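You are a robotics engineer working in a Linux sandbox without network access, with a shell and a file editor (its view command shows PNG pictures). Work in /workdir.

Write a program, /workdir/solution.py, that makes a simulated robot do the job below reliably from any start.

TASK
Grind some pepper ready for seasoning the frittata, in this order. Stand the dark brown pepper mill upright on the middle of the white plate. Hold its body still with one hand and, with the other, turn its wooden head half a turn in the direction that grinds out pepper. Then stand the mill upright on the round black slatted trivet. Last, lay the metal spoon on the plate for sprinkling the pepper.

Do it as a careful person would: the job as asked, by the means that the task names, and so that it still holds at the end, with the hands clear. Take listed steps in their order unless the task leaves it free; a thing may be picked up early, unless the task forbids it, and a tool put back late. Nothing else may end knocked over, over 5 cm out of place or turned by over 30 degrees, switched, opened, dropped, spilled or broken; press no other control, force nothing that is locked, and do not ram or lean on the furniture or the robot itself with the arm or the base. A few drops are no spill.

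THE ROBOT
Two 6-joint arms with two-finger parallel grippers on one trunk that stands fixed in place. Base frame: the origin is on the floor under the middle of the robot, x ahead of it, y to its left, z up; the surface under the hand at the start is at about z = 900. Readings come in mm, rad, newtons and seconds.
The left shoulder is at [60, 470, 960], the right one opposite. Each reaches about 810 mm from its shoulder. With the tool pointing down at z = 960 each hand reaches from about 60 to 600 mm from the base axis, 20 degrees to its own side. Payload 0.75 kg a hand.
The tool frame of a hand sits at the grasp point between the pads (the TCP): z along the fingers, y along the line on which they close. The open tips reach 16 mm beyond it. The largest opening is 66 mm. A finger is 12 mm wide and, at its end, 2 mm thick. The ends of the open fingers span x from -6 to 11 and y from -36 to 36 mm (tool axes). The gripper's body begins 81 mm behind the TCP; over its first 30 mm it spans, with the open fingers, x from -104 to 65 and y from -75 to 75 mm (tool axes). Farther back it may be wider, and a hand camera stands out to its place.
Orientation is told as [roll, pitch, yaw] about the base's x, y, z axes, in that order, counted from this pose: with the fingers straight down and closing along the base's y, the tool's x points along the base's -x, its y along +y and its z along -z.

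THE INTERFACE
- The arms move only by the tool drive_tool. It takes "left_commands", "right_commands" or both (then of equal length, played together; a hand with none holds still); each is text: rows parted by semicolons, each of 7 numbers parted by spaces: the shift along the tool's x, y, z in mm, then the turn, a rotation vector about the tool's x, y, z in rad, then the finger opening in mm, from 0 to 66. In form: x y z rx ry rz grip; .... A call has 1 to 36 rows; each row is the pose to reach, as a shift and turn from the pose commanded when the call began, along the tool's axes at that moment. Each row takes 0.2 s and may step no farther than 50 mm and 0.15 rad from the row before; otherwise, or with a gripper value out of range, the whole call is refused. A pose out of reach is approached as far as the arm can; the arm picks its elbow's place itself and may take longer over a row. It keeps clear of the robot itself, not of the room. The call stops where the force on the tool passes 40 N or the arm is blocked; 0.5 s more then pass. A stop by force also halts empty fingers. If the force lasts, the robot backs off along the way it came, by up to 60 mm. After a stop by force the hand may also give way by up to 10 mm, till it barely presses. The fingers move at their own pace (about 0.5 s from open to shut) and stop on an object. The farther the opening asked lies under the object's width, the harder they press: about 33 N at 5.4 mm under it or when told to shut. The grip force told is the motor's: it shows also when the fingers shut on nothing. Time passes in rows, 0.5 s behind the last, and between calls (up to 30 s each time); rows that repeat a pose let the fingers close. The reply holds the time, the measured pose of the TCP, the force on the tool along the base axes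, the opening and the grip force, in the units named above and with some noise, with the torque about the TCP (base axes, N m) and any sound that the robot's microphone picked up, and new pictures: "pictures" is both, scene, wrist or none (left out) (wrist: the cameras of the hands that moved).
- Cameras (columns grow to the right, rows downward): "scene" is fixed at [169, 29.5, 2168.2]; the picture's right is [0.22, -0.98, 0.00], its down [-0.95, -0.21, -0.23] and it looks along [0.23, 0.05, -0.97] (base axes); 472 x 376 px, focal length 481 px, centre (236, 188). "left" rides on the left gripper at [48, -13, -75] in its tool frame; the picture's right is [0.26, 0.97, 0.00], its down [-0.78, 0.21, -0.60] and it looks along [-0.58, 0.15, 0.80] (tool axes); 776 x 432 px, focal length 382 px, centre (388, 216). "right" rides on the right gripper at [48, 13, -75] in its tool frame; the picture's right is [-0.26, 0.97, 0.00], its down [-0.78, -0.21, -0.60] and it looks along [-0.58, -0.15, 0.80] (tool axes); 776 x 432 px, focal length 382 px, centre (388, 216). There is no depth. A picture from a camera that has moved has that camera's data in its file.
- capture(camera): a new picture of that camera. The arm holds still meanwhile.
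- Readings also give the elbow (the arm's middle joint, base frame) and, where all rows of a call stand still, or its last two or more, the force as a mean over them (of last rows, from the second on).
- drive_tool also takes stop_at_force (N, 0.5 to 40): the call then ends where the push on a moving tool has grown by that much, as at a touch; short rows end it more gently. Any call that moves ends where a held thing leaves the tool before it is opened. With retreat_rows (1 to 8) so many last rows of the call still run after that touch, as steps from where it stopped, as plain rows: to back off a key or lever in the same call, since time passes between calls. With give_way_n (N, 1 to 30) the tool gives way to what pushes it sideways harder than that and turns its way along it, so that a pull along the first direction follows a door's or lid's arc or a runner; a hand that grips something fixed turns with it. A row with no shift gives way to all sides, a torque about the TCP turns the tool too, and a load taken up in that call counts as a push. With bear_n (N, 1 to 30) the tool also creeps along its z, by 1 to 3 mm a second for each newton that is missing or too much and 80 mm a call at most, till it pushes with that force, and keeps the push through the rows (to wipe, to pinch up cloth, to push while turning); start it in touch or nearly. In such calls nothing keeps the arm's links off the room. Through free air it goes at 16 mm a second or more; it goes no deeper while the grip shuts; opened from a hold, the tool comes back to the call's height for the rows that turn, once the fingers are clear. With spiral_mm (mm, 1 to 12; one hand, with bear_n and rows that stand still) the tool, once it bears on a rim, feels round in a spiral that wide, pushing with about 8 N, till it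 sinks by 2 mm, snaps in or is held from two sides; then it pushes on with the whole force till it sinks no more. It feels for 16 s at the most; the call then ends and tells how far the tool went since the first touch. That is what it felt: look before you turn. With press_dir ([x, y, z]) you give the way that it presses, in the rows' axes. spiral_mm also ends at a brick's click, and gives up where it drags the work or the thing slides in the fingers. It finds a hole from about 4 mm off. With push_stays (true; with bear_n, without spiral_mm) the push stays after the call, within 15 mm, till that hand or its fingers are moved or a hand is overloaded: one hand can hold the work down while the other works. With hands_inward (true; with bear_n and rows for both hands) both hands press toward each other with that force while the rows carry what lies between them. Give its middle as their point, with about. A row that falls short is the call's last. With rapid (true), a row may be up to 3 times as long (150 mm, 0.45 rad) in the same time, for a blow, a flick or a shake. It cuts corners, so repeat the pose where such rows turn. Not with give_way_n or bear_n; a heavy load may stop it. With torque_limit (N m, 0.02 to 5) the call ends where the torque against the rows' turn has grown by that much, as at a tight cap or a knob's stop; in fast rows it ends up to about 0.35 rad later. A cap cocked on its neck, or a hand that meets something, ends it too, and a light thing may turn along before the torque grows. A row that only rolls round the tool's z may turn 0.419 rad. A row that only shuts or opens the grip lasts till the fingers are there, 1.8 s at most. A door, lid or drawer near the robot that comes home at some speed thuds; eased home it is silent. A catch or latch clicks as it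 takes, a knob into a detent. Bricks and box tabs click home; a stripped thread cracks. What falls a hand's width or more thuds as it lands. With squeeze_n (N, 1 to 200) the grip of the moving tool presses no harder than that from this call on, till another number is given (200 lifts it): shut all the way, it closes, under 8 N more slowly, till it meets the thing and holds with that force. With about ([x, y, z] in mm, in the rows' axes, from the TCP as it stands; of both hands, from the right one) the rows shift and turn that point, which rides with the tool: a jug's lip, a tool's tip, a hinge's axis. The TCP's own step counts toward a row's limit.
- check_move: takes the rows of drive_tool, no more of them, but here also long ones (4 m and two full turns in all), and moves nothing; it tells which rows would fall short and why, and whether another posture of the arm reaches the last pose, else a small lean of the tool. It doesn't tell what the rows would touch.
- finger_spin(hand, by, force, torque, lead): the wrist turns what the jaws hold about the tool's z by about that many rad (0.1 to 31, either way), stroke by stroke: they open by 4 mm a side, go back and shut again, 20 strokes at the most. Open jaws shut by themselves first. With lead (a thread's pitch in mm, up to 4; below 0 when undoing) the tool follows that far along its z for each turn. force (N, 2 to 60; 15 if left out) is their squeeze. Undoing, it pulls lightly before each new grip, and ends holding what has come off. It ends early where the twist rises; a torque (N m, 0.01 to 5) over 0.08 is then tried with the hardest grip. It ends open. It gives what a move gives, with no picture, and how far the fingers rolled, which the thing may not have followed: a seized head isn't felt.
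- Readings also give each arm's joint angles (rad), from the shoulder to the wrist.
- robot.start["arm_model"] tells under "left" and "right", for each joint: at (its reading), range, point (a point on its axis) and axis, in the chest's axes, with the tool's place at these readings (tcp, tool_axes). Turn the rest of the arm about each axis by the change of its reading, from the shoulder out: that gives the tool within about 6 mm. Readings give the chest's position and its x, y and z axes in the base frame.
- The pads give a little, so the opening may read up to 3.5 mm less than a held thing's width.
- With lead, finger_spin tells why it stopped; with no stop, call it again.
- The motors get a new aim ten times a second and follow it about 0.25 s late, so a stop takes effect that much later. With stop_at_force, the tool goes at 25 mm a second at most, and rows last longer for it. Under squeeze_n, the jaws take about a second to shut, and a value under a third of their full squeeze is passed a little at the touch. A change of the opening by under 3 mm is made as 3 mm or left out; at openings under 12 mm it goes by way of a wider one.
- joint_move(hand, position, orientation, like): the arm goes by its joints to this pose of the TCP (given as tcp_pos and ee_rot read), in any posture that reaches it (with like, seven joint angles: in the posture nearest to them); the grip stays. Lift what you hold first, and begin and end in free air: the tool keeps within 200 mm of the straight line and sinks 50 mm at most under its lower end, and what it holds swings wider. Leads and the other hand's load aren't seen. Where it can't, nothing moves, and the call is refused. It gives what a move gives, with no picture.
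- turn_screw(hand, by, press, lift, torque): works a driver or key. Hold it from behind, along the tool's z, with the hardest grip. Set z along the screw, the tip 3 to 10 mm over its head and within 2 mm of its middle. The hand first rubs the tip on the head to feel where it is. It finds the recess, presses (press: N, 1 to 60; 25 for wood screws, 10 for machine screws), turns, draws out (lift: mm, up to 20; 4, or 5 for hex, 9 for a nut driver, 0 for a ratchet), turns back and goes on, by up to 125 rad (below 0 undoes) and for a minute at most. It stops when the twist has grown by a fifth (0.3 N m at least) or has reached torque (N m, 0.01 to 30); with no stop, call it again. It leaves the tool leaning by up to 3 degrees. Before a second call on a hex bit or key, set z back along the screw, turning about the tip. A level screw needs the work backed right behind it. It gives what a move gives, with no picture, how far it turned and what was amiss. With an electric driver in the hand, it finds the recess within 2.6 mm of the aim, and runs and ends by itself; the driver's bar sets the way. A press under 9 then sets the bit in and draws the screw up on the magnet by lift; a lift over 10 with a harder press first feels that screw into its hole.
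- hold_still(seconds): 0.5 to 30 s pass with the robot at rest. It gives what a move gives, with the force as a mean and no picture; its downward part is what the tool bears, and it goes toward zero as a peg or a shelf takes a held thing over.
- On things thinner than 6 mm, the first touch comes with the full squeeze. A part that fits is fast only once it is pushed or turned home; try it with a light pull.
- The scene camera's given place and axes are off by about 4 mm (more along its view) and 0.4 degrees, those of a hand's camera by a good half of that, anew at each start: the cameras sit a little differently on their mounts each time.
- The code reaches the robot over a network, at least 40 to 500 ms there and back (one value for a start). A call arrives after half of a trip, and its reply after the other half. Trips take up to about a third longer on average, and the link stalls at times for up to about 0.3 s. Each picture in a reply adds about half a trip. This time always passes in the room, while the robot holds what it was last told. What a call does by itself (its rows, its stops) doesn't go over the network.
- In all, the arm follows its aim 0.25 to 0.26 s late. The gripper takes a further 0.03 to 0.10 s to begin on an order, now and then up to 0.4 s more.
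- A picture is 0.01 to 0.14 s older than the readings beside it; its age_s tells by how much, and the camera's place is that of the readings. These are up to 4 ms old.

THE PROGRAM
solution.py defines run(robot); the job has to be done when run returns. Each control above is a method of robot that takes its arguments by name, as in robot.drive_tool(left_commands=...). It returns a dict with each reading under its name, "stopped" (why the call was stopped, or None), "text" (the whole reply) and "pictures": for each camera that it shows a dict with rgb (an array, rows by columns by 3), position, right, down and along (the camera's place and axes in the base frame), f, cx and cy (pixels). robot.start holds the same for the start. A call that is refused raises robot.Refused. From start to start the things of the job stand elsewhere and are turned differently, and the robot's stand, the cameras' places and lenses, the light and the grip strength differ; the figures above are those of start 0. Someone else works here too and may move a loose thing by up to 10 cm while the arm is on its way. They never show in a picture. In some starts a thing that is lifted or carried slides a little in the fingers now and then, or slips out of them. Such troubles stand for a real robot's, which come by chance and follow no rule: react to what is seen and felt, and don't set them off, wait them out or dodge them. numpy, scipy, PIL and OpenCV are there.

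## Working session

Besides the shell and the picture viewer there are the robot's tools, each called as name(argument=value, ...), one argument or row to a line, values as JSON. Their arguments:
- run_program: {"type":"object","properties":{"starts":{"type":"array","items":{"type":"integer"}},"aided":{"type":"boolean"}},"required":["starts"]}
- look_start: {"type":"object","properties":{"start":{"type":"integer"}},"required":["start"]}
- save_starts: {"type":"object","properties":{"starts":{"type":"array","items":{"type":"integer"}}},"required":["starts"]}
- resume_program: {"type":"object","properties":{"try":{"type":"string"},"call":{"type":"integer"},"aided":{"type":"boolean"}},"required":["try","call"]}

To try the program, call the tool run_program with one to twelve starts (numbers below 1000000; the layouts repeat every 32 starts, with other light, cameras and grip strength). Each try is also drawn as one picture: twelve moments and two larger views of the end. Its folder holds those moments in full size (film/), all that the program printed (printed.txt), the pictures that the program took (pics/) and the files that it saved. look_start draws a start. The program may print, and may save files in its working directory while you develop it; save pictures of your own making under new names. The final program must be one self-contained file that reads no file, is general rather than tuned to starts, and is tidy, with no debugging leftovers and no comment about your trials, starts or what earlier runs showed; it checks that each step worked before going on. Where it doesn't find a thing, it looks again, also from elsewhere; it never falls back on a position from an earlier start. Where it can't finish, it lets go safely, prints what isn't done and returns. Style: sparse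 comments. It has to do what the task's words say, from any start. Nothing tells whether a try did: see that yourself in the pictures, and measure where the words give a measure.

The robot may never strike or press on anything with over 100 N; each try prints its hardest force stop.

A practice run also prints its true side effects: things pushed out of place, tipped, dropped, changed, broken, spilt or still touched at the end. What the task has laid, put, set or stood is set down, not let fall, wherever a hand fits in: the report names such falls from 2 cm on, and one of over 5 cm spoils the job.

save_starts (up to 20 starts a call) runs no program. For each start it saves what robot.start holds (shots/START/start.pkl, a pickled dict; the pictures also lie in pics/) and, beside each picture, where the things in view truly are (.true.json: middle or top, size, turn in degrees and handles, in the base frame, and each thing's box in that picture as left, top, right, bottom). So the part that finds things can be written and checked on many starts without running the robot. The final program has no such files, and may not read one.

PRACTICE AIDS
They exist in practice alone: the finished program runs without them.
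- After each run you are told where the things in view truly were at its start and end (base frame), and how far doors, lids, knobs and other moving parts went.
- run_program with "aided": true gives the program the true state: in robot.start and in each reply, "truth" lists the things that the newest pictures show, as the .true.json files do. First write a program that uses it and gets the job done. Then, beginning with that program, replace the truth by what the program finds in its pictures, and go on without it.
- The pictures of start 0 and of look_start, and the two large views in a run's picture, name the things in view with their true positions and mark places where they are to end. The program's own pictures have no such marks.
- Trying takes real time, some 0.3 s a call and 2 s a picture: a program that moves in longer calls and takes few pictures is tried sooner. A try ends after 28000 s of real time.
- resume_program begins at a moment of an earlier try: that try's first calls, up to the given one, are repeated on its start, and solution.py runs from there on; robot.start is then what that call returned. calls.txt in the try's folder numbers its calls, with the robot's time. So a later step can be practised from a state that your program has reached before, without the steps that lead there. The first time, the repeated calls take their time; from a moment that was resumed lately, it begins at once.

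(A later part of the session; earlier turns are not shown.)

run_program(
  starts=[1024,1025,1026,1027,1028,1029,1030,1031,1032,1033,1034,1035],
)

```text
start 1024: the program ran to its end; ended at 283 s after 150 calls; force stops 0; side effects: none; picture: runs/045_start1024/film.png
truly, at the start (base frame, mm): pepper mill middle [592.0, 68.0, 1001.0], turned -90.0 degrees; dinner plate middle [356.0, 43.0, 912.0], turned 77.0 degrees; pepper mill head middle [592.0, 68.0, 1090.0], turned to 0.0 degrees (shut 0.0, open 360.0); trivet top [425.0, 410.0, 918.0], turned 134.0 degrees; spoon middle [346.0, -273.0, 909.0], turned 67.0 degrees; trivet middle [425.0, 410.0, 909.0], turned 134.0 degrees; salt mill nut middle [630.0, -510.0, 1084.0], turned to 0.0 degrees (shut 0.0, open 180.0); salt mill head middle [630.0, -510.0, 1052.0], turned to 0.0 degrees (shut 0.0, open 360.0); oven temperature dial middle [219.0, 530.0, 796.0], turned to 0.0 degrees (shut 0.0, open 260.0); salt mill middle [630.0, -510.0, 963.0], turned -90.0 degrees; back left burner knob middle [598.0, 308.0, 917.0], turned to 0.0 degrees (shut 0.0, open 180.0)
truly, at the end (base frame, mm): pepper mill middle [422.0, 409.0, 981.0], turned -65.0 degrees; dinner plate middle [356.0, 43.0, 912.0], turned 77.0 degrees; pepper mill head middle [422.0, 409.0, 1070.0], turned to 185.2 degrees (shut 0.0, open 360.0); trivet top [425.0, 410.0, 918.0], turned 134.0 degrees; spoon middle [360.0, 29.0, 921.0], turned 62.0 degrees; pepper mill nut middle [422.0, 409.0, 1102.0], turned to 0.0 degrees (shut 0.0, open 180.0); trivet middle [425.0, 410.0, 909.0], turned 134.0 degrees; salt mill nut middle [630.0, -510.0, 1084.0], turned to 0.0 degrees (shut 0.0, open 180.0); salt mill head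 middle [630.0, -510.0, 1052.0], turned to 0.0 degrees (shut 0.0, open 360.0); oven temperature dial middle [219.0, 530.0, 796.0], turned to 0.0 degrees (shut 0.0, open 260.0); salt mill middle [630.0, -510.0, 963.0], turned -90.0 degrees; back left burner knob middle [598.0, 308.0, 917.0], turned to 0.0 degrees (shut 0.0, open 180.0)
truly, parts that move: pepper mill head turns from 0 (shut) to 360 (open) degrees: 0 at the start, 0 to 185.2 on the way, 185.2 at the end; salt mill nut turns from 0 (shut) to 180 (open) degrees: 0 at the start, 0 to 0 on the way, 0 at the end; salt mill head turns from 0 (shut) to 360 (open) degrees: 0 at the start, 0 to 0 on the way, 0 at the end; oven temperature dial turns from 0 (shut) to 260 (open) degrees: 0 at the start, 0 to 0 on the way, 0 at the end; back left burner knob turns from 0 (shut) to 180 (open) degrees: 0 at the start, 0 to 0 on the way, 0 at the end; pepper mill nut turns from 0 (shut) to 180 (open) degrees: 0 at the start, 0 to 0 on the way, 0 at the end; front left burner knob turns from 0 (shut) to 180 (open) degrees: 0 at the start, 0 to 0 on the way, 0 at the end; top drawer unit drawer slides from 0 (shut) to 475 (open) mm: 0 at the start, 0 to 0 on the way, 0 at the end
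Done.

start 1025: the program ran to its end; ended at 277 s after 159 calls; force stops 0; side effects: none; picture: runs/045_start1025/film.png
truly, at the start (base frame, mm): pepper mill middle [592.0, 68.0, 1001.0], turned -90.0 degrees; dinner plate middle [357.0, 102.0, 912.0], turned 2.0 degrees; pepper mill head middle [592.0, 68.0, 1090.0], turned to 0.0 degrees (shut 0.0, open 360.0); trivet top [365.0, 407.0, 918.0], turned 40.0 degrees; spoon middle [418.0, -222.0, 909.0], turned -92.0 degrees; trivet middle [365.0, 407.0, 909.0], turned 40.0 degrees; salt mill head middle [630.0, -510.0, 1052.0], turned to 0.0 degrees (shut 0.0, open 360.0); salt mill middle [630.0, -510.0, 963.0], turned -90.0 degrees; back left burner knob middle [598.0, 308.0, 917.0], turned to 0.0 degrees (shut 0.0, open 180.0)
truly, at the end (base frame, mm): pepper mill middle [367.0, 407.0, 981.0], turned -66.0 degrees; dinner plate middle [357.0, 102.0, 912.0], turned 2.0 degrees; pepper mill head middle [367.0, 407.0, 1070.0], turned to 185.4 degrees (shut 0.0, open 360.0); trivet top [365.0, 407.0, 918.0], turned 40.0 degrees; spoon middle [359.0, 107.0, 920.0], turned -118.0 degrees; pepper mill nut middle [367.0, 407.0, 1102.0], turned to 0.0 degrees (shut 0.0, open 180.0); trivet middle [365.0, 407.0, 909.0], turned 40.0 degrees; salt mill nut middle [630.0, -510.0, 1084.0], turned to 0.0 degrees (shut 0.0, open 180.0); salt mill head middle [630.0, -510.0, 1052.0], turned to 0.0 degrees (shut 0.0, open 360.0); salt mill middle [630.0, -510.0, 963.0], turned -90.0 degrees; back left burner knob middle [598.0, 308.0, 917.0], turned to 0.0 degrees (shut 0.0, open 180.0)
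truly, parts that move: pepper mill head turns from 0 (shut) to 360 (open) degrees: 0 at the start, 0 to 185.4 on the way, 185.4 at the end; salt mill head turns from 0 (shut) to 360 (open) degrees: 0 at the start, 0 to 0 on the way, 0 at the end; back left burner knob turns from 0 (shut) to 180 (open) degrees: 0 at the start, 0 to 0 on the way, 0 at the end; pepper mill nut turns from 0 (shut) to 180 (open) degrees: 0 at the start, 0 to 0 on the way, 0 at the end; front left burner knob turns from 0 (shut) to 180 (open) degrees: 0 at the start, 0 to 0 on the way, 0 at the end; top drawer unit drawer slides from 0 (shut) to 475 (open) mm: 0 at the start, 0 to 0 on the way, 0 at the end; back middle burner knob turns from 0 (shut) to 180 (open) degrees: 0 at the start, 0 to 0 on the way, 0 at the end; oven temperature dial turns from 0 (shut) to 260 (open) degrees: 0 at the start, 0 to 0 on the way, 0 at the end
Done.

start 1026: the program ran to its end; ended at 239 s after 159 calls; force stops 0; side effects: none; picture: runs/045_start1026/film.png
truly, at the start (base frame, mm): pepper mill middle [592.0, 118.0, 1001.0], turned -90.0 degrees; dinner plate middle [340.0, 167.0, 912.0], turned 86.0 degrees; pepper mill head middle [592.0, 118.0, 1090.0], turned to 0.0 degrees (shut 0.0, open 360.0); trivet top [422.0, 450.0, 918.0], turned -87.0 degrees; spoon middle [305.0, -208.0, 909.0], turned -126.0 degrees; trivet middle [422.0, 450.0, 909.0], turned -87.0 degrees; salt mill head middle [630.0, -460.0, 1052.0], turned to 0.0 degrees (shut 0.0, open 360.0); salt mill middle [630.0, -460.0, 963.0], turned -90.0 degrees; oven temperature dial middle [219.0, 580.0, 796.0], turned to 0.0 degrees (shut 0.0, open 260.0); back left burner knob middle [598.0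, 358.0, 917.0], turned to 0.0 degrees (shut 0.0, open 180.0); front left burner knob middle [658.0, 358.0, 917.0], turned to 0.0 degrees (shut 0.0, open 180.0)
truly, at the end (base frame, mm): pepper mill middle [423.0, 445.0, 981.0], turned -62.0 degrees; dinner plate middle [340.0, 168.0, 912.0], turned 86.0 degrees; pepper mill head middle [423.0, 445.0, 1070.0], turned to 185.0 degrees (shut 0.0, open 360.0); trivet top [422.0, 450.0, 918.0], turned -87.0 degrees; spoon middle [343.0, 164.0, 922.0], turned -112.0 degrees; pepper mill nut middle [423.0, 445.0, 1102.0], turned to 0.0 degrees (shut 0.0, open 180.0); trivet middle [422.0, 450.0, 909.0], turned -87.0 degrees; salt mill nut middle [630.0, -460.0, 1084.0], turned to 0.0 degrees (shut 0.0, open 180.0); salt mill head middle [630.0, -460.0, 1052.0], turned to 0.0 degrees (shut 0.0, open 360.0); salt mill middle [630.0, -460.0, 963.0], turned -90.0 degrees; oven temperature dial middle [219.0, 580.0, 796.0], turned to 0.0 degrees (shut 0.0, open 260.0); back left burner knob middle [598.0, 358.0, 917.0], turned to 0.0 degrees (shut 0.0, open 180.0)
truly, parts that move: pepper mill head turns from 0 (shut) to 360 (open) degrees: 0 at the start, 0 to 185 on the way, 185 at the end; salt mill head turns from 0 (shut) to 360 (open) degrees: 0 at the start, 0 to 0 on the way, 0 at the end; oven temperature dial turns from 0 (shut) to 260 (open) degrees: 0 at the start, 0 to 0 on the way, 0 at the end; back left burner knob turns from 0 (shut) to 180 (open) degrees: 0 at the start, 0 to 0 on the way, 0 at the end; front left burner knob turns from 0 (shut) to 180 (open) degrees: 0 at the start, 0 to 0 on the way, 0 at the end; pepper mill nut turns from 0 (shut) to 180 (open) degrees: 0 at the start, 0 to 0 on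 the way, 0 at the end; top drawer unit drawer slides from 0 (shut) to 475 (open) mm: 0 at the start, 0 to 0 on the way, 0 at the end; back middle burner knob turns from 0 (shut) to 180 (open) degrees: 0 at the start, 0 to 0 on the way, 0 at the end
Done.

start 1027: the program ran to its end; ended at 313 s after 188 calls; force stops 0; side effects: none; picture: runs/045_start1027/film.png
truly, at the start (base frame, mm): pepper mill middle [592.0, -132.0, 1001.0], turned -90.0 degrees; dinner plate middle [358.0, -212.0, 912.0], turned 90.0 degrees; pepper mill head middle [592.0, -132.0, 1090.0], turned to 0.0 degrees (shut 0.0, open 360.0); trivet top [450.0, 115.0, 918.0], turned -176.0 degrees; spoon middle [362.0, -430.0, 909.0], turned -19.0 degrees; salt mill nut middle [630.0, -710.0, 1084.0], turned to 0.0 degrees (shut 0.0, open 180.0); salt mill head middle [630.0, -710.0, 1052.0], turned to 0.0 degrees (shut 0.0, open 360.0); oven mode dial middle [219.0, 670.0, 796.0], turned to 0.0 degrees (shut 0.0, open 270.0); table fork middle [679.0, -348.0, 1028.0], turned 63.0 degrees; courgette slice middle [638.0, -253.0, 984.0], turned -23.0 degrees; courgette slice middle [664.0, -283.0, 984.0], turned 156.0 degrees; pepper mill nut middle [592.0, -132.0, 1122.0], turned to 0.0 degrees (shut 0.0, open 180.0); front middle burner cap middle [675.0, 550.0, 924.0], turned -90.0 degrees
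truly, at the end (base frame, mm): pepper mill middle [448.0, 118.0, 981.0], turned -74.0 degrees; dinner plate middle [354.0, -208.0, 912.0], turned 90.0 degrees; pepper mill head middle [448.0, 118.0, 1070.0], turned to 185.9 degrees (shut 0.0, open 360.0); spoon middle [341.0, -216.0, 921.0], turned 40.0 degrees; pepper mill nut middle [448.0, 118.0, 1102.0], turned to 0.0 degrees (shut 0.0, open 180.0); salt mill nut middle [630.0, -710.0, 1084.0], turned to 0.0 degrees (shut 0.0, open 180.0); salt mill head middle [630.0, -710.0, 1052.0], turned to 0.0 degrees (shut 0.0, open 360.0); table fork middle [679.0, -348.0, 1028.0], turned 63.0 degrees
truly, parts that move: pepper mill head turns from 0 (shut) to 360 (open) degrees: 0 at the start, 0 to 185.9 on the way, 185.9 at the end; salt mill nut turns from 0 (shut) to 180 (open) degrees: 0 at the start, 0 to 0 on the way, 0 at the end; salt mill head turns from 0 (shut) to 360 (open) degrees: 0 at the start, 0 to 0 on the way, 0 at the end; oven mode dial turns from 0 (shut) to 270 (open) degrees: 0 at the start, 0 to 0 on the way, 0 at the end; pepper mill nut turns from 0 (shut) to 180 (open) degrees: 0 at the start, 0 to 0 on the way, 0 at the end; top drawer unit drawer slides from 0 (shut) to 475 (open) mm: 0 at the start, 0 to 0 on the way, 0 at the end; back left burner knob turns from 0 (shut) to 180 (open) degrees: 0 at the start, 0 to 0 on the way, 0 at the end; front left burner knob turns from 0 (shut) to 180 (open) degrees: 0 at the start, 0 to 0 on the way, 0 at the end
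Done.

start 1028: the program ran to its end; ended at 257 s after 159 calls; force stops 0; side effects: none; picture: runs/045_start1028/film.png
truly, at the start (base frame, mm): pepper mill middle [592.0, 168.0, 1001.0], turned -90.0 degrees; dinner plate middle [385.0, 150.0, 912.0], turned -90.0 degrees; pepper mill head middle [592.0, 168.0, 1090.0], turned to 0.0 degrees (shut 0.0, open 360.0); trivet top [423.0, 491.0, 918.0], turned 17.0 degrees; spoon middle [326.0, -164.0, 909.0], turned -150.0 degrees; trivet middle [423.0, 491.0, 909.0], turned 17.0 degrees; salt mill nut middle [630.0, -410.0, 1084.0], turned to 0.0 degrees (shut 0.0, open 180.0); salt mill head middle [630.0, -410.0, 1052.0], turned to 0.0 degrees (shut 0.0, open 360.0); back left burner knob middle [598.0, 408.0, 917.0], turned to 0.0 degrees (shut 0.0, open 180.0); salt mill middle [630.0, -410.0, 963.0], turned -90.0 degrees; oven temperature dial middle [219.0, 630.0, 796.0], turned to 0.0 degrees (shut 0.0, open 260.0); pepper mill nut middle [592.0, 168.0, 1122.0], turned to 0.0 degrees (shut 0.0, open 180.0); front left burner knob middle [658.0, 408.0, 917.0], turned to 0.0 degrees (shut 0.0, open 180.0)
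truly, at the end (base frame, mm): pepper mill middle [420.0, 490.0, 981.0], turned -59.0 degrees; dinner plate middle [385.0, 149.0, 912.0], turned -90.0 degrees; pepper mill head middle [420.0, 490.0, 1070.0], turned to 185.0 degrees (shut 0.0, open 360.0); trivet top [423.0, 491.0, 918.0], turned 17.0 degrees; spoon middle [385.0, 133.0, 921.0], turned -130.0 degrees; pepper mill nut middle [420.0, 490.0, 1102.0], turned to 0.0 degrees (shut 0.0, open 180.0); trivet middle [423.0, 491.0, 909.0], turned 17.0 degrees; salt mill nut middle [630.0, -410.0, 1084.0], turned to 0.0 degrees (shut 0.0, open 180.0); salt mill head middle [630.0, -410.0, 1052.0], turned to 0.0 degrees (shut 0.0, open 360.0); salt mill middle [630.0, -410.0, 963.0], turned -90.0 degrees; back left burner knob middle [598.0, 408.0, 917.0], turned to 0.0 degrees (shut 0.0, open 180.0); oven temperature dial middle [219.0, 630.0, 796.0], turned to 0.0 degrees (shut 0.0, open 260.0)
truly, parts that move: pepper mill head turns from 0 (shut) to 360 (open) degrees: 0 at the start, -0.1 to 185 on the way, 185 at the end; salt mill nut turns from 0 (shut) to 180 (open) degrees: 0 at the start, 0 to 0 on the way, 0 at the end; salt mill head turns from 0 (shut) to 360 (open) degrees: 0 at the start, 0 to 0 on the way, 0 at the end; back left burner knob turns from 0 (shut) to 180 (open) degrees: 0 at the start, 0 to 0 on the way, 0 at the end; oven temperature dial turns from 0 (shut) to 260 (open) degrees: 0 at the start, 0 to 0 on the way, 0 at the end; pepper mill nut turns from 0 (shut) to 180 (open) degrees: 0 at the start, 0 to 0 on the way, 0 at the end; front left burner knob turns from 0 (shut) to 180 (open) degrees: 0 at the start, 0 to 0 on the way, 0 at the end; top drawer unit drawer slides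 from 0 (shut) to 475 (open) mm: 0 at the start, 0 to 0 on the way, 0 at the end
Done.

start 1029: the program ran to its end; ended at 250 s after 171 calls; force stops 0; side effects: none; picture: runs/045_start1029/film.png
truly, at the start (base frame, mm): pepper mill middle [592.0, 68.0, 1001.0], turned -90.0 degrees; dinner plate middle [371.0, 34.0, 912.0], turned -8.0 degrees; pepper mill head middle [592.0, 68.0, 1090.0], turned to 0.0 degrees (shut 0.0, open 360.0); trivet top [380.0, 341.0, 918.0], turned -129.0 degrees; spoon middle [399.0, -264.0, 909.0], turned 130.0 degrees; trivet middle [380.0, 341.0, 909.0], turned -129.0 degrees; salt mill head middle [630.0, -510.0, 1052.0], turned to 0.0 degrees (shut 0.0, open 360.0); oven temperature dial middle [219.0, 530.0, 796.0], turned to 0.0 degrees (shut 0.0, open 260.0); salt mill middle [630.0, -510.0, 963.0], turned -90.0 degrees; back left burner knob middle [598.0, 308.0, 917.0], turned to 0.0 degrees (shut 0.0, open 180.0)
truly, at the end (base frame, mm): pepper mill middle [381.0, 337.0, 981.0], turned -73.0 degrees; dinner plate middle [375.0, 30.0, 912.0], turned -7.0 degrees; pepper mill head middle [381.0, 337.0, 1070.0], turned to 189.0 degrees (shut 0.0, open 360.0); trivet top [380.0, 341.0, 918.0], turned -129.0 degrees; spoon middle [384.0, 38.0, 921.0], turned -126.0 degrees; pepper mill nut middle [381.0, 337.0, 1102.0], turned to 0.0 degrees (shut 0.0, open 180.0); trivet middle [380.0, 341.0, 909.0], turned -129.0 degrees; salt mill nut middle [630.0, -510.0, 1084.0], turned to 0.0 degrees (shut 0.0, open 180.0); salt mill head middle [630.0, -510.0, 1052.0], turned to 0.0 degrees (shut 0.0, open 360.0); oven temperature dial middle [219.0, 530.0, 796.0], turned to 0.0 degrees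 (shut 0.0, open 260.0); salt mill middle [630.0, -510.0, 963.0], turned -90.0 degrees; back left burner knob middle [598.0, 308.0, 917.0], turned to 0.0 degrees (shut 0.0, open 180.0)
truly, parts that move: pepper mill head turns from 0 (shut) to 360 (open) degrees: 0 at the start, 0 to 189 on the way, 189 at the end; salt mill head turns from 0 (shut) to 360 (open) degrees: 0 at the start, 0 to 0 on the way, 0 at the end; oven temperature dial turns from 0 (shut) to 260 (open) degrees: 0 at the start, 0 to 0 on the way, 0 at the end; back left burner knob turns from 0 (shut) to 180 (open) degrees: 0 at the start, 0 to 0 on the way, 0 at the end; front left burner knob turns from 0 (shut) to 180 (open) degrees: 0 at the start, 0 to 0 on the way, 0 at the end; top drawer unit drawer slides from 0 (shut) to 475 (open) mm: 0 at the start, 0 to 0 on the way, 0 at the end; back middle burner knob turns from 0 (shut) to 180 (open) degrees: 0 at the start, 0 to 0 on the way, 0 at the end; pepper mill nut turns from 0 (shut) to 180 (open) degrees: 0 at the start, 0 to 0 on the way, 0 at the end
Done.

start 1030: the program ran to its end; ended at 278 s after 163 calls; force stops 0; side effects: none; picture: runs/045_start1030/film.png
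truly, at the start (base frame, mm): pepper mill middle [592.0, 118.0, 1001.0], turned -90.0 degrees; dinner plate middle [379.0, 140.0, 912.0], turned 93.0 degrees; pepper mill head middle [592.0, 118.0, 1090.0], turned to 0.0 degrees (shut 0.0, open 360.0); trivet top [446.0, 451.0, 918.0], turned 11.0 degrees; spoon middle [367.0, -144.0, 909.0], turned -135.0 degrees; trivet middle [446.0, 451.0, 909.0], turned 11.0 degrees; salt mill head middle [630.0, -460.0, 1052.0], turned to 0.0 degrees (shut 0.0, open 360.0); salt mill middle [630.0, -460.0, 963.0], turned -90.0 degrees; oven temperature dial middle [219.0, 580.0, 796.0], turned to 0.0 degrees (shut 0.0, open 260.0); back left burner knob middle [598.0, 358.0, 917.0], turned to 0.0 degrees (shut 0.0, open 180.0); front left burner knob middle [658.0, 358.0, 917.0], turned to 0.0 degrees (shut 0.0, open 180.0)
truly, at the end (base frame, mm): pepper mill middle [445.0, 446.0, 981.0], turned -60.0 degrees; dinner plate middle [379.0, 140.0, 912.0], turned 93.0 degrees; pepper mill head middle [445.0, 446.0, 1070.0], turned to 183.6 degrees (shut 0.0, open 360.0); trivet top [446.0, 451.0, 918.0], turned 11.0 degrees; spoon middle [377.0, 132.0, 922.0], turned -120.0 degrees; pepper mill nut middle [445.0, 446.0, 1102.0], turned to 0.0 degrees (shut 0.0, open 180.0); trivet middle [446.0, 451.0, 909.0], turned 11.0 degrees; salt mill nut middle [630.0, -460.0, 1084.0], turned to 0.0 degrees (shut 0.0, open 180.0); salt mill head middle [630.0, -460.0, 1052.0], turned to 0.0 degrees (shut 0.0, open 360.0); salt mill middle [630.0, -460.0, 963.0], turned -90.0 degrees; oven temperature dial middle [219.0, 580.0, 796.0], turned to 0.0 degrees (shut 0.0, open 260.0); back left burner knob middle [598.0, 358.0, 917.0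], turned to 0.0 degrees (shut 0.0, open 180.0)
truly, parts that move: pepper mill head turns from 0 (shut) to 360 (open) degrees: 0 at the start, 0 to 183.6 on the way, 183.6 at the end; salt mill head turns from 0 (shut) to 360 (open) degrees: 0 at the start, 0 to 0 on the way, 0 at the end; oven temperature dial turns from 0 (shut) to 260 (open) degrees: 0 at the start, 0 to 0 on the way, 0 at the end; back left burner knob turns from 0 (shut) to 180 (open) degrees: 0 at the start, 0 to 0 on the way, 0 at the end; front left burner knob turns from 0 (shut) to 180 (open) degrees: 0 at the start, 0 to 0 on the way, 0 at the end; pepper mill nut turns from 0 (shut) to 180 (open) degrees: 0 at the start, 0 to 0 on the way, 0 at the end; top drawer unit drawer slides from 0 (shut) to 475 (open) mm: 0 at the start, 0 to 0 on the way, 0 at the end; back middle burner knob turns from 0 (shut) to 180 (open) degrees: 0 at the start, 0 to 0 on the way, 0 at the end
Done.

start 1031: the program ran to its end; ended at 298 s after 167 calls; force stops 0; side effects: none; picture: runs/045_start1031/film.png
truly, at the start (base frame, mm): pepper mill middle [592.0, 118.0, 1001.0], turned -90.0 degrees; dinner plate middle [385.0, 100.0, 912.0], turned -90.0 degrees; pepper mill head middle [592.0, 118.0, 1090.0], turned to 0.0 degrees (shut 0.0, open 360.0); trivet top [352.0, 426.0, 918.0], turned -112.0 degrees; spoon middle [416.0, -216.0, 909.0], turned -36.0 degrees; trivet middle [352.0, 426.0, 909.0], turned -112.0 degrees; salt mill head middle [630.0, -460.0, 1052.0], turned to 0.0 degrees (shut 0.0, open 360.0); salt mill middle [630.0, -460.0, 963.0], turned -90.0 degrees; oven temperature dial middle [219.0, 580.0, 796.0], turned to 0.0 degrees (shut 0.0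, open 260.0); back left burner knob middle [598.0, 358.0, 917.0], turned to 0.0 degrees (shut 0.0, open 180.0); front left burner knob middle [658.0, 358.0, 917.0], turned to 0.0 degrees (shut 0.0, open 180.0)
truly, at the end (base frame, mm): pepper mill middle [348.0, 426.0, 981.0], turned -65.0 degrees; dinner plate middle [385.0, 100.0, 912.0], turned -90.0 degrees; pepper mill head middle [348.0, 426.0, 1070.0], turned to 184.0 degrees (shut 0.0, open 360.0); trivet top [352.0, 426.0, 918.0], turned -112.0 degrees; spoon middle [378.0, 108.0, 923.0], turned 58.0 degrees; pepper mill nut middle [348.0, 426.0, 1102.0], turned to 0.0 degrees (shut 0.0, open 180.0); trivet middle [352.0, 426.0, 909.0], turned -112.0 degrees; salt mill nut middle [630.0, -460.0, 1084.0], turned to 0.0 degrees (shut 0.0, open 180.0); salt mill head middle [630.0, -460.0, 1052.0], turned to 0.0 degrees (shut 0.0, open 360.0); salt mill middle [630.0, -460.0, 963.0], turned -90.0 degrees; oven temperature dial middle [219.0, 580.0, 796.0], turned to 0.0 degrees (shut 0.0, open 260.0); back left burner knob middle [598.0, 358.0, 917.0], turned to 0.0 degrees (shut 0.0, open 180.0)
truly, parts that move: pepper mill head turns from 0 (shut) to 360 (open) degrees: 0 at the start, -0.1 to 184 on the way, 184 at the end; salt mill head turns from 0 (shut) to 360 (open) degrees: 0 at the start, 0 to 0 on the way, 0 at the end; oven temperature dial turns from 0 (shut) to 260 (open) degrees: 0 at the start, 0 to 0 on the way, 0 at the end; back left burner knob turns from 0 (shut) to 180 (open) degrees: 0 at the start, 0 to 0 on the way, 0 at the end; front left burner knob turns from 0 (shut) to 180 (open) degrees: 0 at the start, 0 to 0 on the way, 0 at the end; pepper mill nut turns from 0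 (shut) to 180 (open) degrees: 0 at the start, 0 to 0 on the way, 0 at the end; top drawer unit drawer slides from 0 (shut) to 475 (open) mm: 0 at the start, 0 to 0 on the way, 0 at the end; salt mill nut turns from 0 (shut) to 180 (open) degrees: 0 at the start, 0 to 0 on the way, 0 at the end
Done.

start 1032: the program ran to its end; ended at 270 s after 185 calls; force stops 0; side effects: none; picture: runs/045_start1032/film.png
truly, at the start (base frame, mm): pepper mill middle [592.0, -132.0, 1001.0], turned -90.0 degrees; dinner plate middle [385.0, -150.0, 912.0], turned -90.0 degrees; pepper mill head middle [592.0, -132.0, 1090.0], turned to 0.0 degrees (shut 0.0, open 360.0); trivet top [312.0, 154.0, 918.0], turned 97.0 degrees; spoon middle [403.0, -425.0, 909.0], turned -10.0 degrees; oven temperature dial middle [219.0, 330.0, 796.0], turned to 0.0 degrees (shut 0.0, open 260.0); trivet middle [312.0, 154.0, 909.0], turned 97.0 degrees; salt mill head middle [630.0, -710.0, 1052.0], turned to 0.0 degrees (shut 0.0, open 360.0); table fork middle [679.0, -348.0, 1028.0], turned 63.0 degrees; courgette slice middle [638.0, -253.0, 984.0], turned -23.0 degrees; courgette slice middle [664.0, -283.0, 984.0], turned 156.0 degrees; pepper mill nut middle [592.0, -132.0, 1122.0], turned to 0.0 degrees (shut 0.0, open 180.0); front middle burner cap middle [675.0, 550.0, 924.0], turned -90.0 degrees
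truly, at the end (base frame, mm): pepper mill middle [316.0, 151.0, 981.0], turned -53.0 degrees; dinner plate middle [385.0, -150.0, 912.0], turned -90.0 degrees; pepper mill head middle [316.0, 151.0, 1070.0], turned to 180.8 degrees (shut 0.0, open 360.0); spoon middle [382.0, -157.0, 921.0], turned 45.0 degrees; pepper mill nut middle [316.0, 151.0, 1102.0], turned to 0.0 degrees (shut 0.0, open 180.0); trivet middle [312.0, 154.0, 909.0], turned 97.0 degrees; oven temperature dial middle [219.0, 330.0, 796.0], turned to 0.0 degrees (shut 0.0, open 260.0); salt mill head middle [630.0, -710.0, 1052.0], turned to 0.0 degrees (shut 0.0, open 360.0); table fork middle [679.0, -348.0, 1028.0], turned 63.0 degrees
truly, parts that move: pepper mill head turns from 0 (shut) to 360 (open) degrees: 0 at the start, -3.4 to 180.8 on the way, 180.8 at the end; oven temperature dial turns from 0 (shut) to 260 (open) degrees: 0 at the start, 0 to 0 on the way, 0 at the end; salt mill head turns from 0 (shut) to 360 (open) degrees: 0 at the start, 0 to 0 on the way, 0 at the end; pepper mill nut turns from 0 (shut) to 180 (open) degrees: 0 at the start, 0 to 0 on the way, 0 at the end; top drawer unit drawer slides from 0 (shut) to 475 (open) mm: 0 at the start, 0 to 0 on the way, 0 at the end; back left burner knob turns from 0 (shut) to 180 (open) degrees: 0 at the start, 0 to 0 on the way, 0 at the end; front left burner knob turns from 0 (shut) to 180 (open) degrees: 0 at the start, 0 to 0 on the way, 0 at the end; second drawer unit drawer slides from 0 (shut) to 475 (open) mm: 0 at the start, 0 to 0 on the way, 0 at the end
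Done.

start 1033: the program ran to its end; ended at 287 s after 167 calls; force stops 0; side effects: none; picture: runs/045_start1033/film.png
truly, at the start (base frame, mm): pepper mill middle [592.0, 168.0, 1001.0], turned -90.0 degrees; dinner plate middle [385.0, 150.0, 912.0], turned -90.0 degrees; pepper mill head middle [592.0, 168.0, 1090.0], turned to 0.0 degrees (shut 0.0, open 360.0); trivet top [303.0, 401.0, 918.0], turned 5.0 degrees; spoon middle [417.0, -182.0, 909.0], turned 149.0 degrees; trivet middle [303.0, 401.0, 909.0], turned 5.0 degrees; salt mill nut middle [630.0, -410.0, 1084.0], turned to 0.0 degrees (shut 0.0, open 180.0); salt mill head middle [630.0, -410.0, 1052.0], turned to 0.0 degrees (shut 0.0, open 360.0); back left burner knob middle [598.0, 408.0, 917.0], turned to 0.0 degrees (shut 0.0, open 180.0); salt mill middle [630.0, -410.0, 963.0], turned -90.0 degrees; pepper mill nut middle [592.0, 168.0, 1122.0], turned to 0.0 degrees (shut 0.0, open 180.0); front left burner knob middle [658.0, 408.0, 917.0], turned to 0.0 degrees (shut 0.0, open 180.0)
truly, at the end (base frame, mm): pepper mill middle [304.0, 401.0, 981.0], turned -76.0 degrees; dinner plate middle [385.0, 150.0, 912.0], turned -90.0 degrees; pepper mill head middle [304.0, 401.0, 1070.0], turned to 185.0 degrees (shut 0.0, open 360.0); trivet top [303.0, 401.0, 918.0], turned 5.0 degrees; spoon middle [371.0, 146.0, 922.0], turned -117.0 degrees; pepper mill nut middle [304.0, 401.0, 1102.0], turned to 0.0 degrees (shut 0.0, open 180.0); trivet middle [303.0, 401.0, 909.0], turned 5.0 degrees; salt mill nut middle [630.0, -410.0, 1084.0], turned to 0.0 degrees (shut 0.0, open 180.0); salt mill head middle [630.0, -410.0, 1052.0], turned to 0.0 degrees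 (shut 0.0, open 360.0); salt mill middle [630.0, -410.0, 963.0], turned -90.0 degrees; back left burner knob middle [598.0, 408.0, 917.0], turned to 0.0 degrees (shut 0.0, open 180.0)
truly, parts that move: pepper mill head turns from 0 (shut) to 360 (open) degrees: 0 at the start, -0.1 to 185 on the way, 185 at the end; salt mill nut turns from 0 (shut) to 180 (open) degrees: 0 at the start, 0 to 0 on the way, 0 at the end; salt mill head turns from 0 (shut) to 360 (open) degrees: 0 at the start, 0 to 0 on the way, 0 at the end; back left burner knob turns from 0 (shut) to 180 (open) degrees: 0 at the start, 0 to 0 on the way, 0 at the end; pepper mill nut turns from 0 (shut) to 180 (open) degrees: 0 at the start, 0 to 0 on the way, 0 at the end; front left burner knob turns from 0 (shut) to 180 (open) degrees: 0 at the start, 0 to 0 on the way, 0 at the end; back middle burner knob turns from 0 (shut) to 180 (open) degrees: 0 at the start, 0 to 0 on the way, 0 at the end; top drawer unit drawer slides from 0 (shut) to 475 (open) mm: 0 at the start, 0 to 0 on the way, 0 at the end
Done.

start 1034: the program ran to its end; ended at 281 s after 153 calls; force stops 0; side effects: none; picture: runs/045_start1034/film.png
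truly, at the start (base frame, mm): pepper mill middle [592.0, 68.0, 1001.0], turned -90.0 degrees; dinner plate middle [385.0, 50.0, 912.0], turned -90.0 degrees; pepper mill head middle [592.0, 68.0, 1090.0], turned to 0.0 degrees (shut 0.0, open 360.0); trivet top [341.0, 319.0, 918.0], turned 0.0 degrees; spoon middle [374.0, -217.0, 909.0], turned -136.0 degrees; trivet middle [341.0, 319.0, 909.0], turned 0.0 degrees; salt mill head middle [630.0, -510.0, 1052.0], turned to 0.0 degrees (shut 0.0, open 360.0); oven temperature dial middle [219.0, 530.0, 796.0], turned to 0.0 degrees (shut 0.0, open 260.0); salt mill middle [630.0, -510.0, 963.0], turned -90.0 degrees; back left burner knob middle [598.0, 308.0, 917.0], turned to 0.0 degrees (shut 0.0, open 180.0)
truly, at the end (base frame, mm): pepper mill middle [340.0, 317.0, 981.0], turned -85.0 degrees; dinner plate middle [390.0, 46.0, 912.0], turned -89.0 degrees; pepper mill head middle [340.0, 317.0, 1070.0], turned to 183.7 degrees (shut 0.0, open 360.0); trivet top [341.0, 319.0, 918.0], turned 0.0 degrees; spoon middle [404.0, 47.0, 921.0], turned -124.0 degrees; pepper mill nut middle [340.0, 317.0, 1102.0], turned to 0.0 degrees (shut 0.0, open 180.0); trivet middle [341.0, 319.0, 909.0], turned 0.0 degrees; salt mill nut middle [630.0, -510.0, 1084.0], turned to 0.0 degrees (shut 0.0, open 180.0); salt mill head middle [630.0, -510.0, 1052.0], turned to 0.0 degrees (shut 0.0, open 360.0); oven temperature dial middle [219.0, 530.0, 796.0], turned to 0.0 degrees (shut 0.0, open 260.0); salt mill middle [630.0, -510.0, 963.0], turned -90.0 degrees; back left burner knob middle [598.0, 308.0, 917.0], turned to 0.0 degrees (shut 0.0, open 180.0)
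truly, parts that move: pepper mill head turns from 0 (shut) to 360 (open) degrees: 0 at the start, 0 to 183.7 on the way, 183.7 at the end; salt mill head turns from 0 (shut) to 360 (open) degrees: 0 at the start, 0 to 0 on the way, 0 at the end; oven temperature dial turns from 0 (shut) to 260 (open) degrees: 0 at the start, 0 to 0 on the way, 0 at the end; back left burner knob turns from 0 (shut) to 180 (open) degrees: 0 at the start, 0 to 0 on the way, 0 at the end; pepper mill nut turns from 0 (shut) to 180 (open) degrees: 0 at the start, 0 to 0 on the way, 0 at the end; front left burner knob turns from 0 (shut) to 180 (open) degrees: 0 at the start, 0 to 0 on the way, 0 at the end; top drawer unit drawer slides from 0 (shut) to 475 (open) mm: 0 at the start, 0 to 0 on the way, 0 at the end; back middle burner knob turns from 0 (shut) to 180 (open) degrees: 0 at the start, 0 to 0 on the way, 0 at the end
Done.

start 1035: the program ran to its end; ended at 304 s after 162 calls; force stops 0; side effects: none; picture: runs/045_start1035/film.png
truly, at the start (base frame, mm): pepper mill middle [592.0, 68.0, 1001.0], turned -90.0 degrees; dinner plate middle [334.0, 48.0, 912.0], turned -4.0 degrees; pepper mill head middle [592.0, 68.0, 1090.0], turned to 0.0 degrees (shut 0.0, open 360.0); trivet top [447.0, 356.0, 918.0], turned 160.0 degrees; spoon middle [317.0, -258.0, 909.0], turned 20.0 degrees; trivet middle [447.0, 356.0, 909.0], turned 160.0 degrees; salt mill head middle [630.0, -510.0, 1052.0], turned to 0.0 degrees (shut 0.0, open 360.0); oven temperature dial middle [219.0, 530.0, 796.0], turned to 0.0 degrees (shut 0.0, open 260.0); salt mill middle [630.0, -510.0, 963.0], turned -90.0 degrees; back left burner knob middle [598.0, 308.0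, 917.0], turned to 0.0 degrees (shut 0.0, open 180.0)
truly, at the end (base frame, mm): pepper mill middle [453.0, 360.0, 981.0], turned -70.0 degrees; dinner plate middle [335.0, 47.0, 912.0], turned -4.0 degrees; pepper mill head middle [453.0, 360.0, 1070.0], turned to 183.5 degrees (shut 0.0, open 360.0); trivet top [447.0, 356.0, 918.0], turned 160.0 degrees; spoon middle [326.0, 36.0, 921.0], turned 61.0 degrees; pepper mill nut middle [453.0, 360.0, 1102.0], turned to 0.0 degrees (shut 0.0, open 180.0); trivet middle [447.0, 356.0, 909.0], turned 160.0 degrees; salt mill nut middle [630.0, -510.0, 1084.0], turned to 0.0 degrees (shut 0.0, open 180.0); salt mill head middle [630.0, -510.0, 1052.0], turned to 0.0 degrees (shut 0.0, open 360.0); oven temperature dial middle [219.0, 530.0, 796.0], turned to 0.0 degrees (shut 0.0, open 260.0); salt mill middle [630.0, -510.0, 963.0], turned -90.0 degrees; back left burner knob middle [598.0, 308.0, 917.0], turned to 0.0 degrees (shut 0.0, open 180.0)
truly, parts that move: pepper mill head turns from 0 (shut) to 360 (open) degrees: 0 at the start, -0.2 to 183.6 on the way, 183.5 at the end; salt mill head turns from 0 (shut) to 360 (open) degrees: 0 at the start, 0 to 0 on the way, 0 at the end; oven temperature dial turns from 0 (shut) to 260 (open) degrees: 0 at the start, 0 to 0 on the way, 0 at the end; back left burner knob turns from 0 (shut) to 180 (open) degrees: 0 at the start, 0 to 0 on the way, 0 at the end; pepper mill nut turns from 0 (shut) to 180 (open) degrees: 0 at the start, 0 to 0 on the way, 0 at the end; front left burner knob turns from 0 (shut) to 180 (open) degrees: 0 at the start, 0 to 0 on the way, 0 at the end; top drawer unit drawer slides from 0 (shut) to 475 (open) mm: 0 at the start,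 0 to 0 on the way, 0 at the end; back middle burner knob turns from 0 (shut) to 180 (open) degrees: 0 at the start, 0 to 0 on the way, 0 at the end
Done.
```

```bash
cd /workdir && cat dev/t_mid.py && python3 dev/t_mid.py 045; for d in runs/045_*; do echo $d $(cat $d/printed.txt | tr '\n' '|') $(grep -c . $d/calls.txt); done
```

```text
exec(open('/workdir/dev/lib.py').read())
import json,os,multiprocessing as mp
def load(f):
    p={k:(np.array(v) if isinstance(v,list) else v) for k,v in json.load(open(f[:-4]+'.json')).items()}; p['rgb']=cv2.imread(f)[...,::-1].copy(); return p
def one(d):
    F=sorted(glob.glob(d+'/pics/*.png')); out=[]; last=None
    for f in F:
        if 'scene' not in f: continue
        p=load(f); pl=see_plate(p)
        if pl.score<.35: continue
        m=see_mill(p,np.r_[pl.place[:2],PLATE_WELL],UP,np.array([12,12,3]),rad(.5))
        if m.score*stands_out(p,m)>.45: out.append(f'{os.path.basename(f)[:3]}:{level_gap(m.foot,pl.place):.0f}mm'); last=f
        plate=pl.place
    hold=[f for f in F if 'scene' not in f and int(os.path.basename(f)[:3])<int(os.path.basename(last)[:3])][-1]
    best=None
    for f in F:
        if 'scene' in f or f<last: continue
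        p=load(f); c=project(p,np.r_[plate[:2],PLATE_WELL]); dist=np.linalg.norm(p['position']-plate)
        if (plate-p['position'])@p['along']>50 and in_view(p,c,45):
            x,y=c.astype(int); im=p['rgb'][y-45:y+45,x-45:x+45]; w=(im.min(-1)>150).mean()
            if w>.85 and (best is None or dist<best[0]): best=dist,im
    h=cv2.resize(cv2.imread(hold),None,fx=.5,fy=.5,interpolation=cv2.INTER_AREA)
    if best: h[-126:,:126]=cv2.resize(best[1][...,::-1],(126,126))
    cv2.putText(h,d[-3:],(5,20),0,.6,(0,255,0),2)
    return d[14:],out,h
R=mp.Pool(2).map(one,sorted(glob.glob(f'/workdir/runs/{sys.argv[1]}_*')))
for r in R: print(r[0],r[1])
tile([r[2] for r in R],4,'mid')
runs/045_start1024 Done.| 150
runs/045_start1025 Done.| 159
runs/045_start1026 Done.| 159
runs/045_start1027 Done.| 188
runs/045_start1028 Done.| 159
runs/045_start1029 Done.| 171
runs/045_start1030 Done.| 163
runs/045_start1031 Done.| 167
runs/045_start1032 Done.| 185
runs/045_start1033 Done.| 167
runs/045_start1034 Done.| 153
runs/045_start1035 Done.| 162multiprocessing.pool.RemoteTraceback: 
"""
Traceback (most recent call last):
  File "/workdir/dev/t_mid.py", line 14, in one
    hold=[f for f in F if 'scene' not in f and int(os.path.basename(f)[:3])<int(os.path.basename(last)[:3])][-1]
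                                                                                ~~~~~~~~~~~~~~~~^^^^^^
TypeError: expected str, bytes or os.PathLike object, not NoneType
"""

The above exception was the direct cause of the following exception:

Traceback (most recent call last):
  File "/workdir/dev/t_mid.py", line 26, in <module>
    R=mp.Pool(2).map(one,sorted(glob.glob(f'/workdir/runs/{sys.argv[1]}_*')))
TypeError: expected str, bytes or os.PathLike object, not NoneType
```

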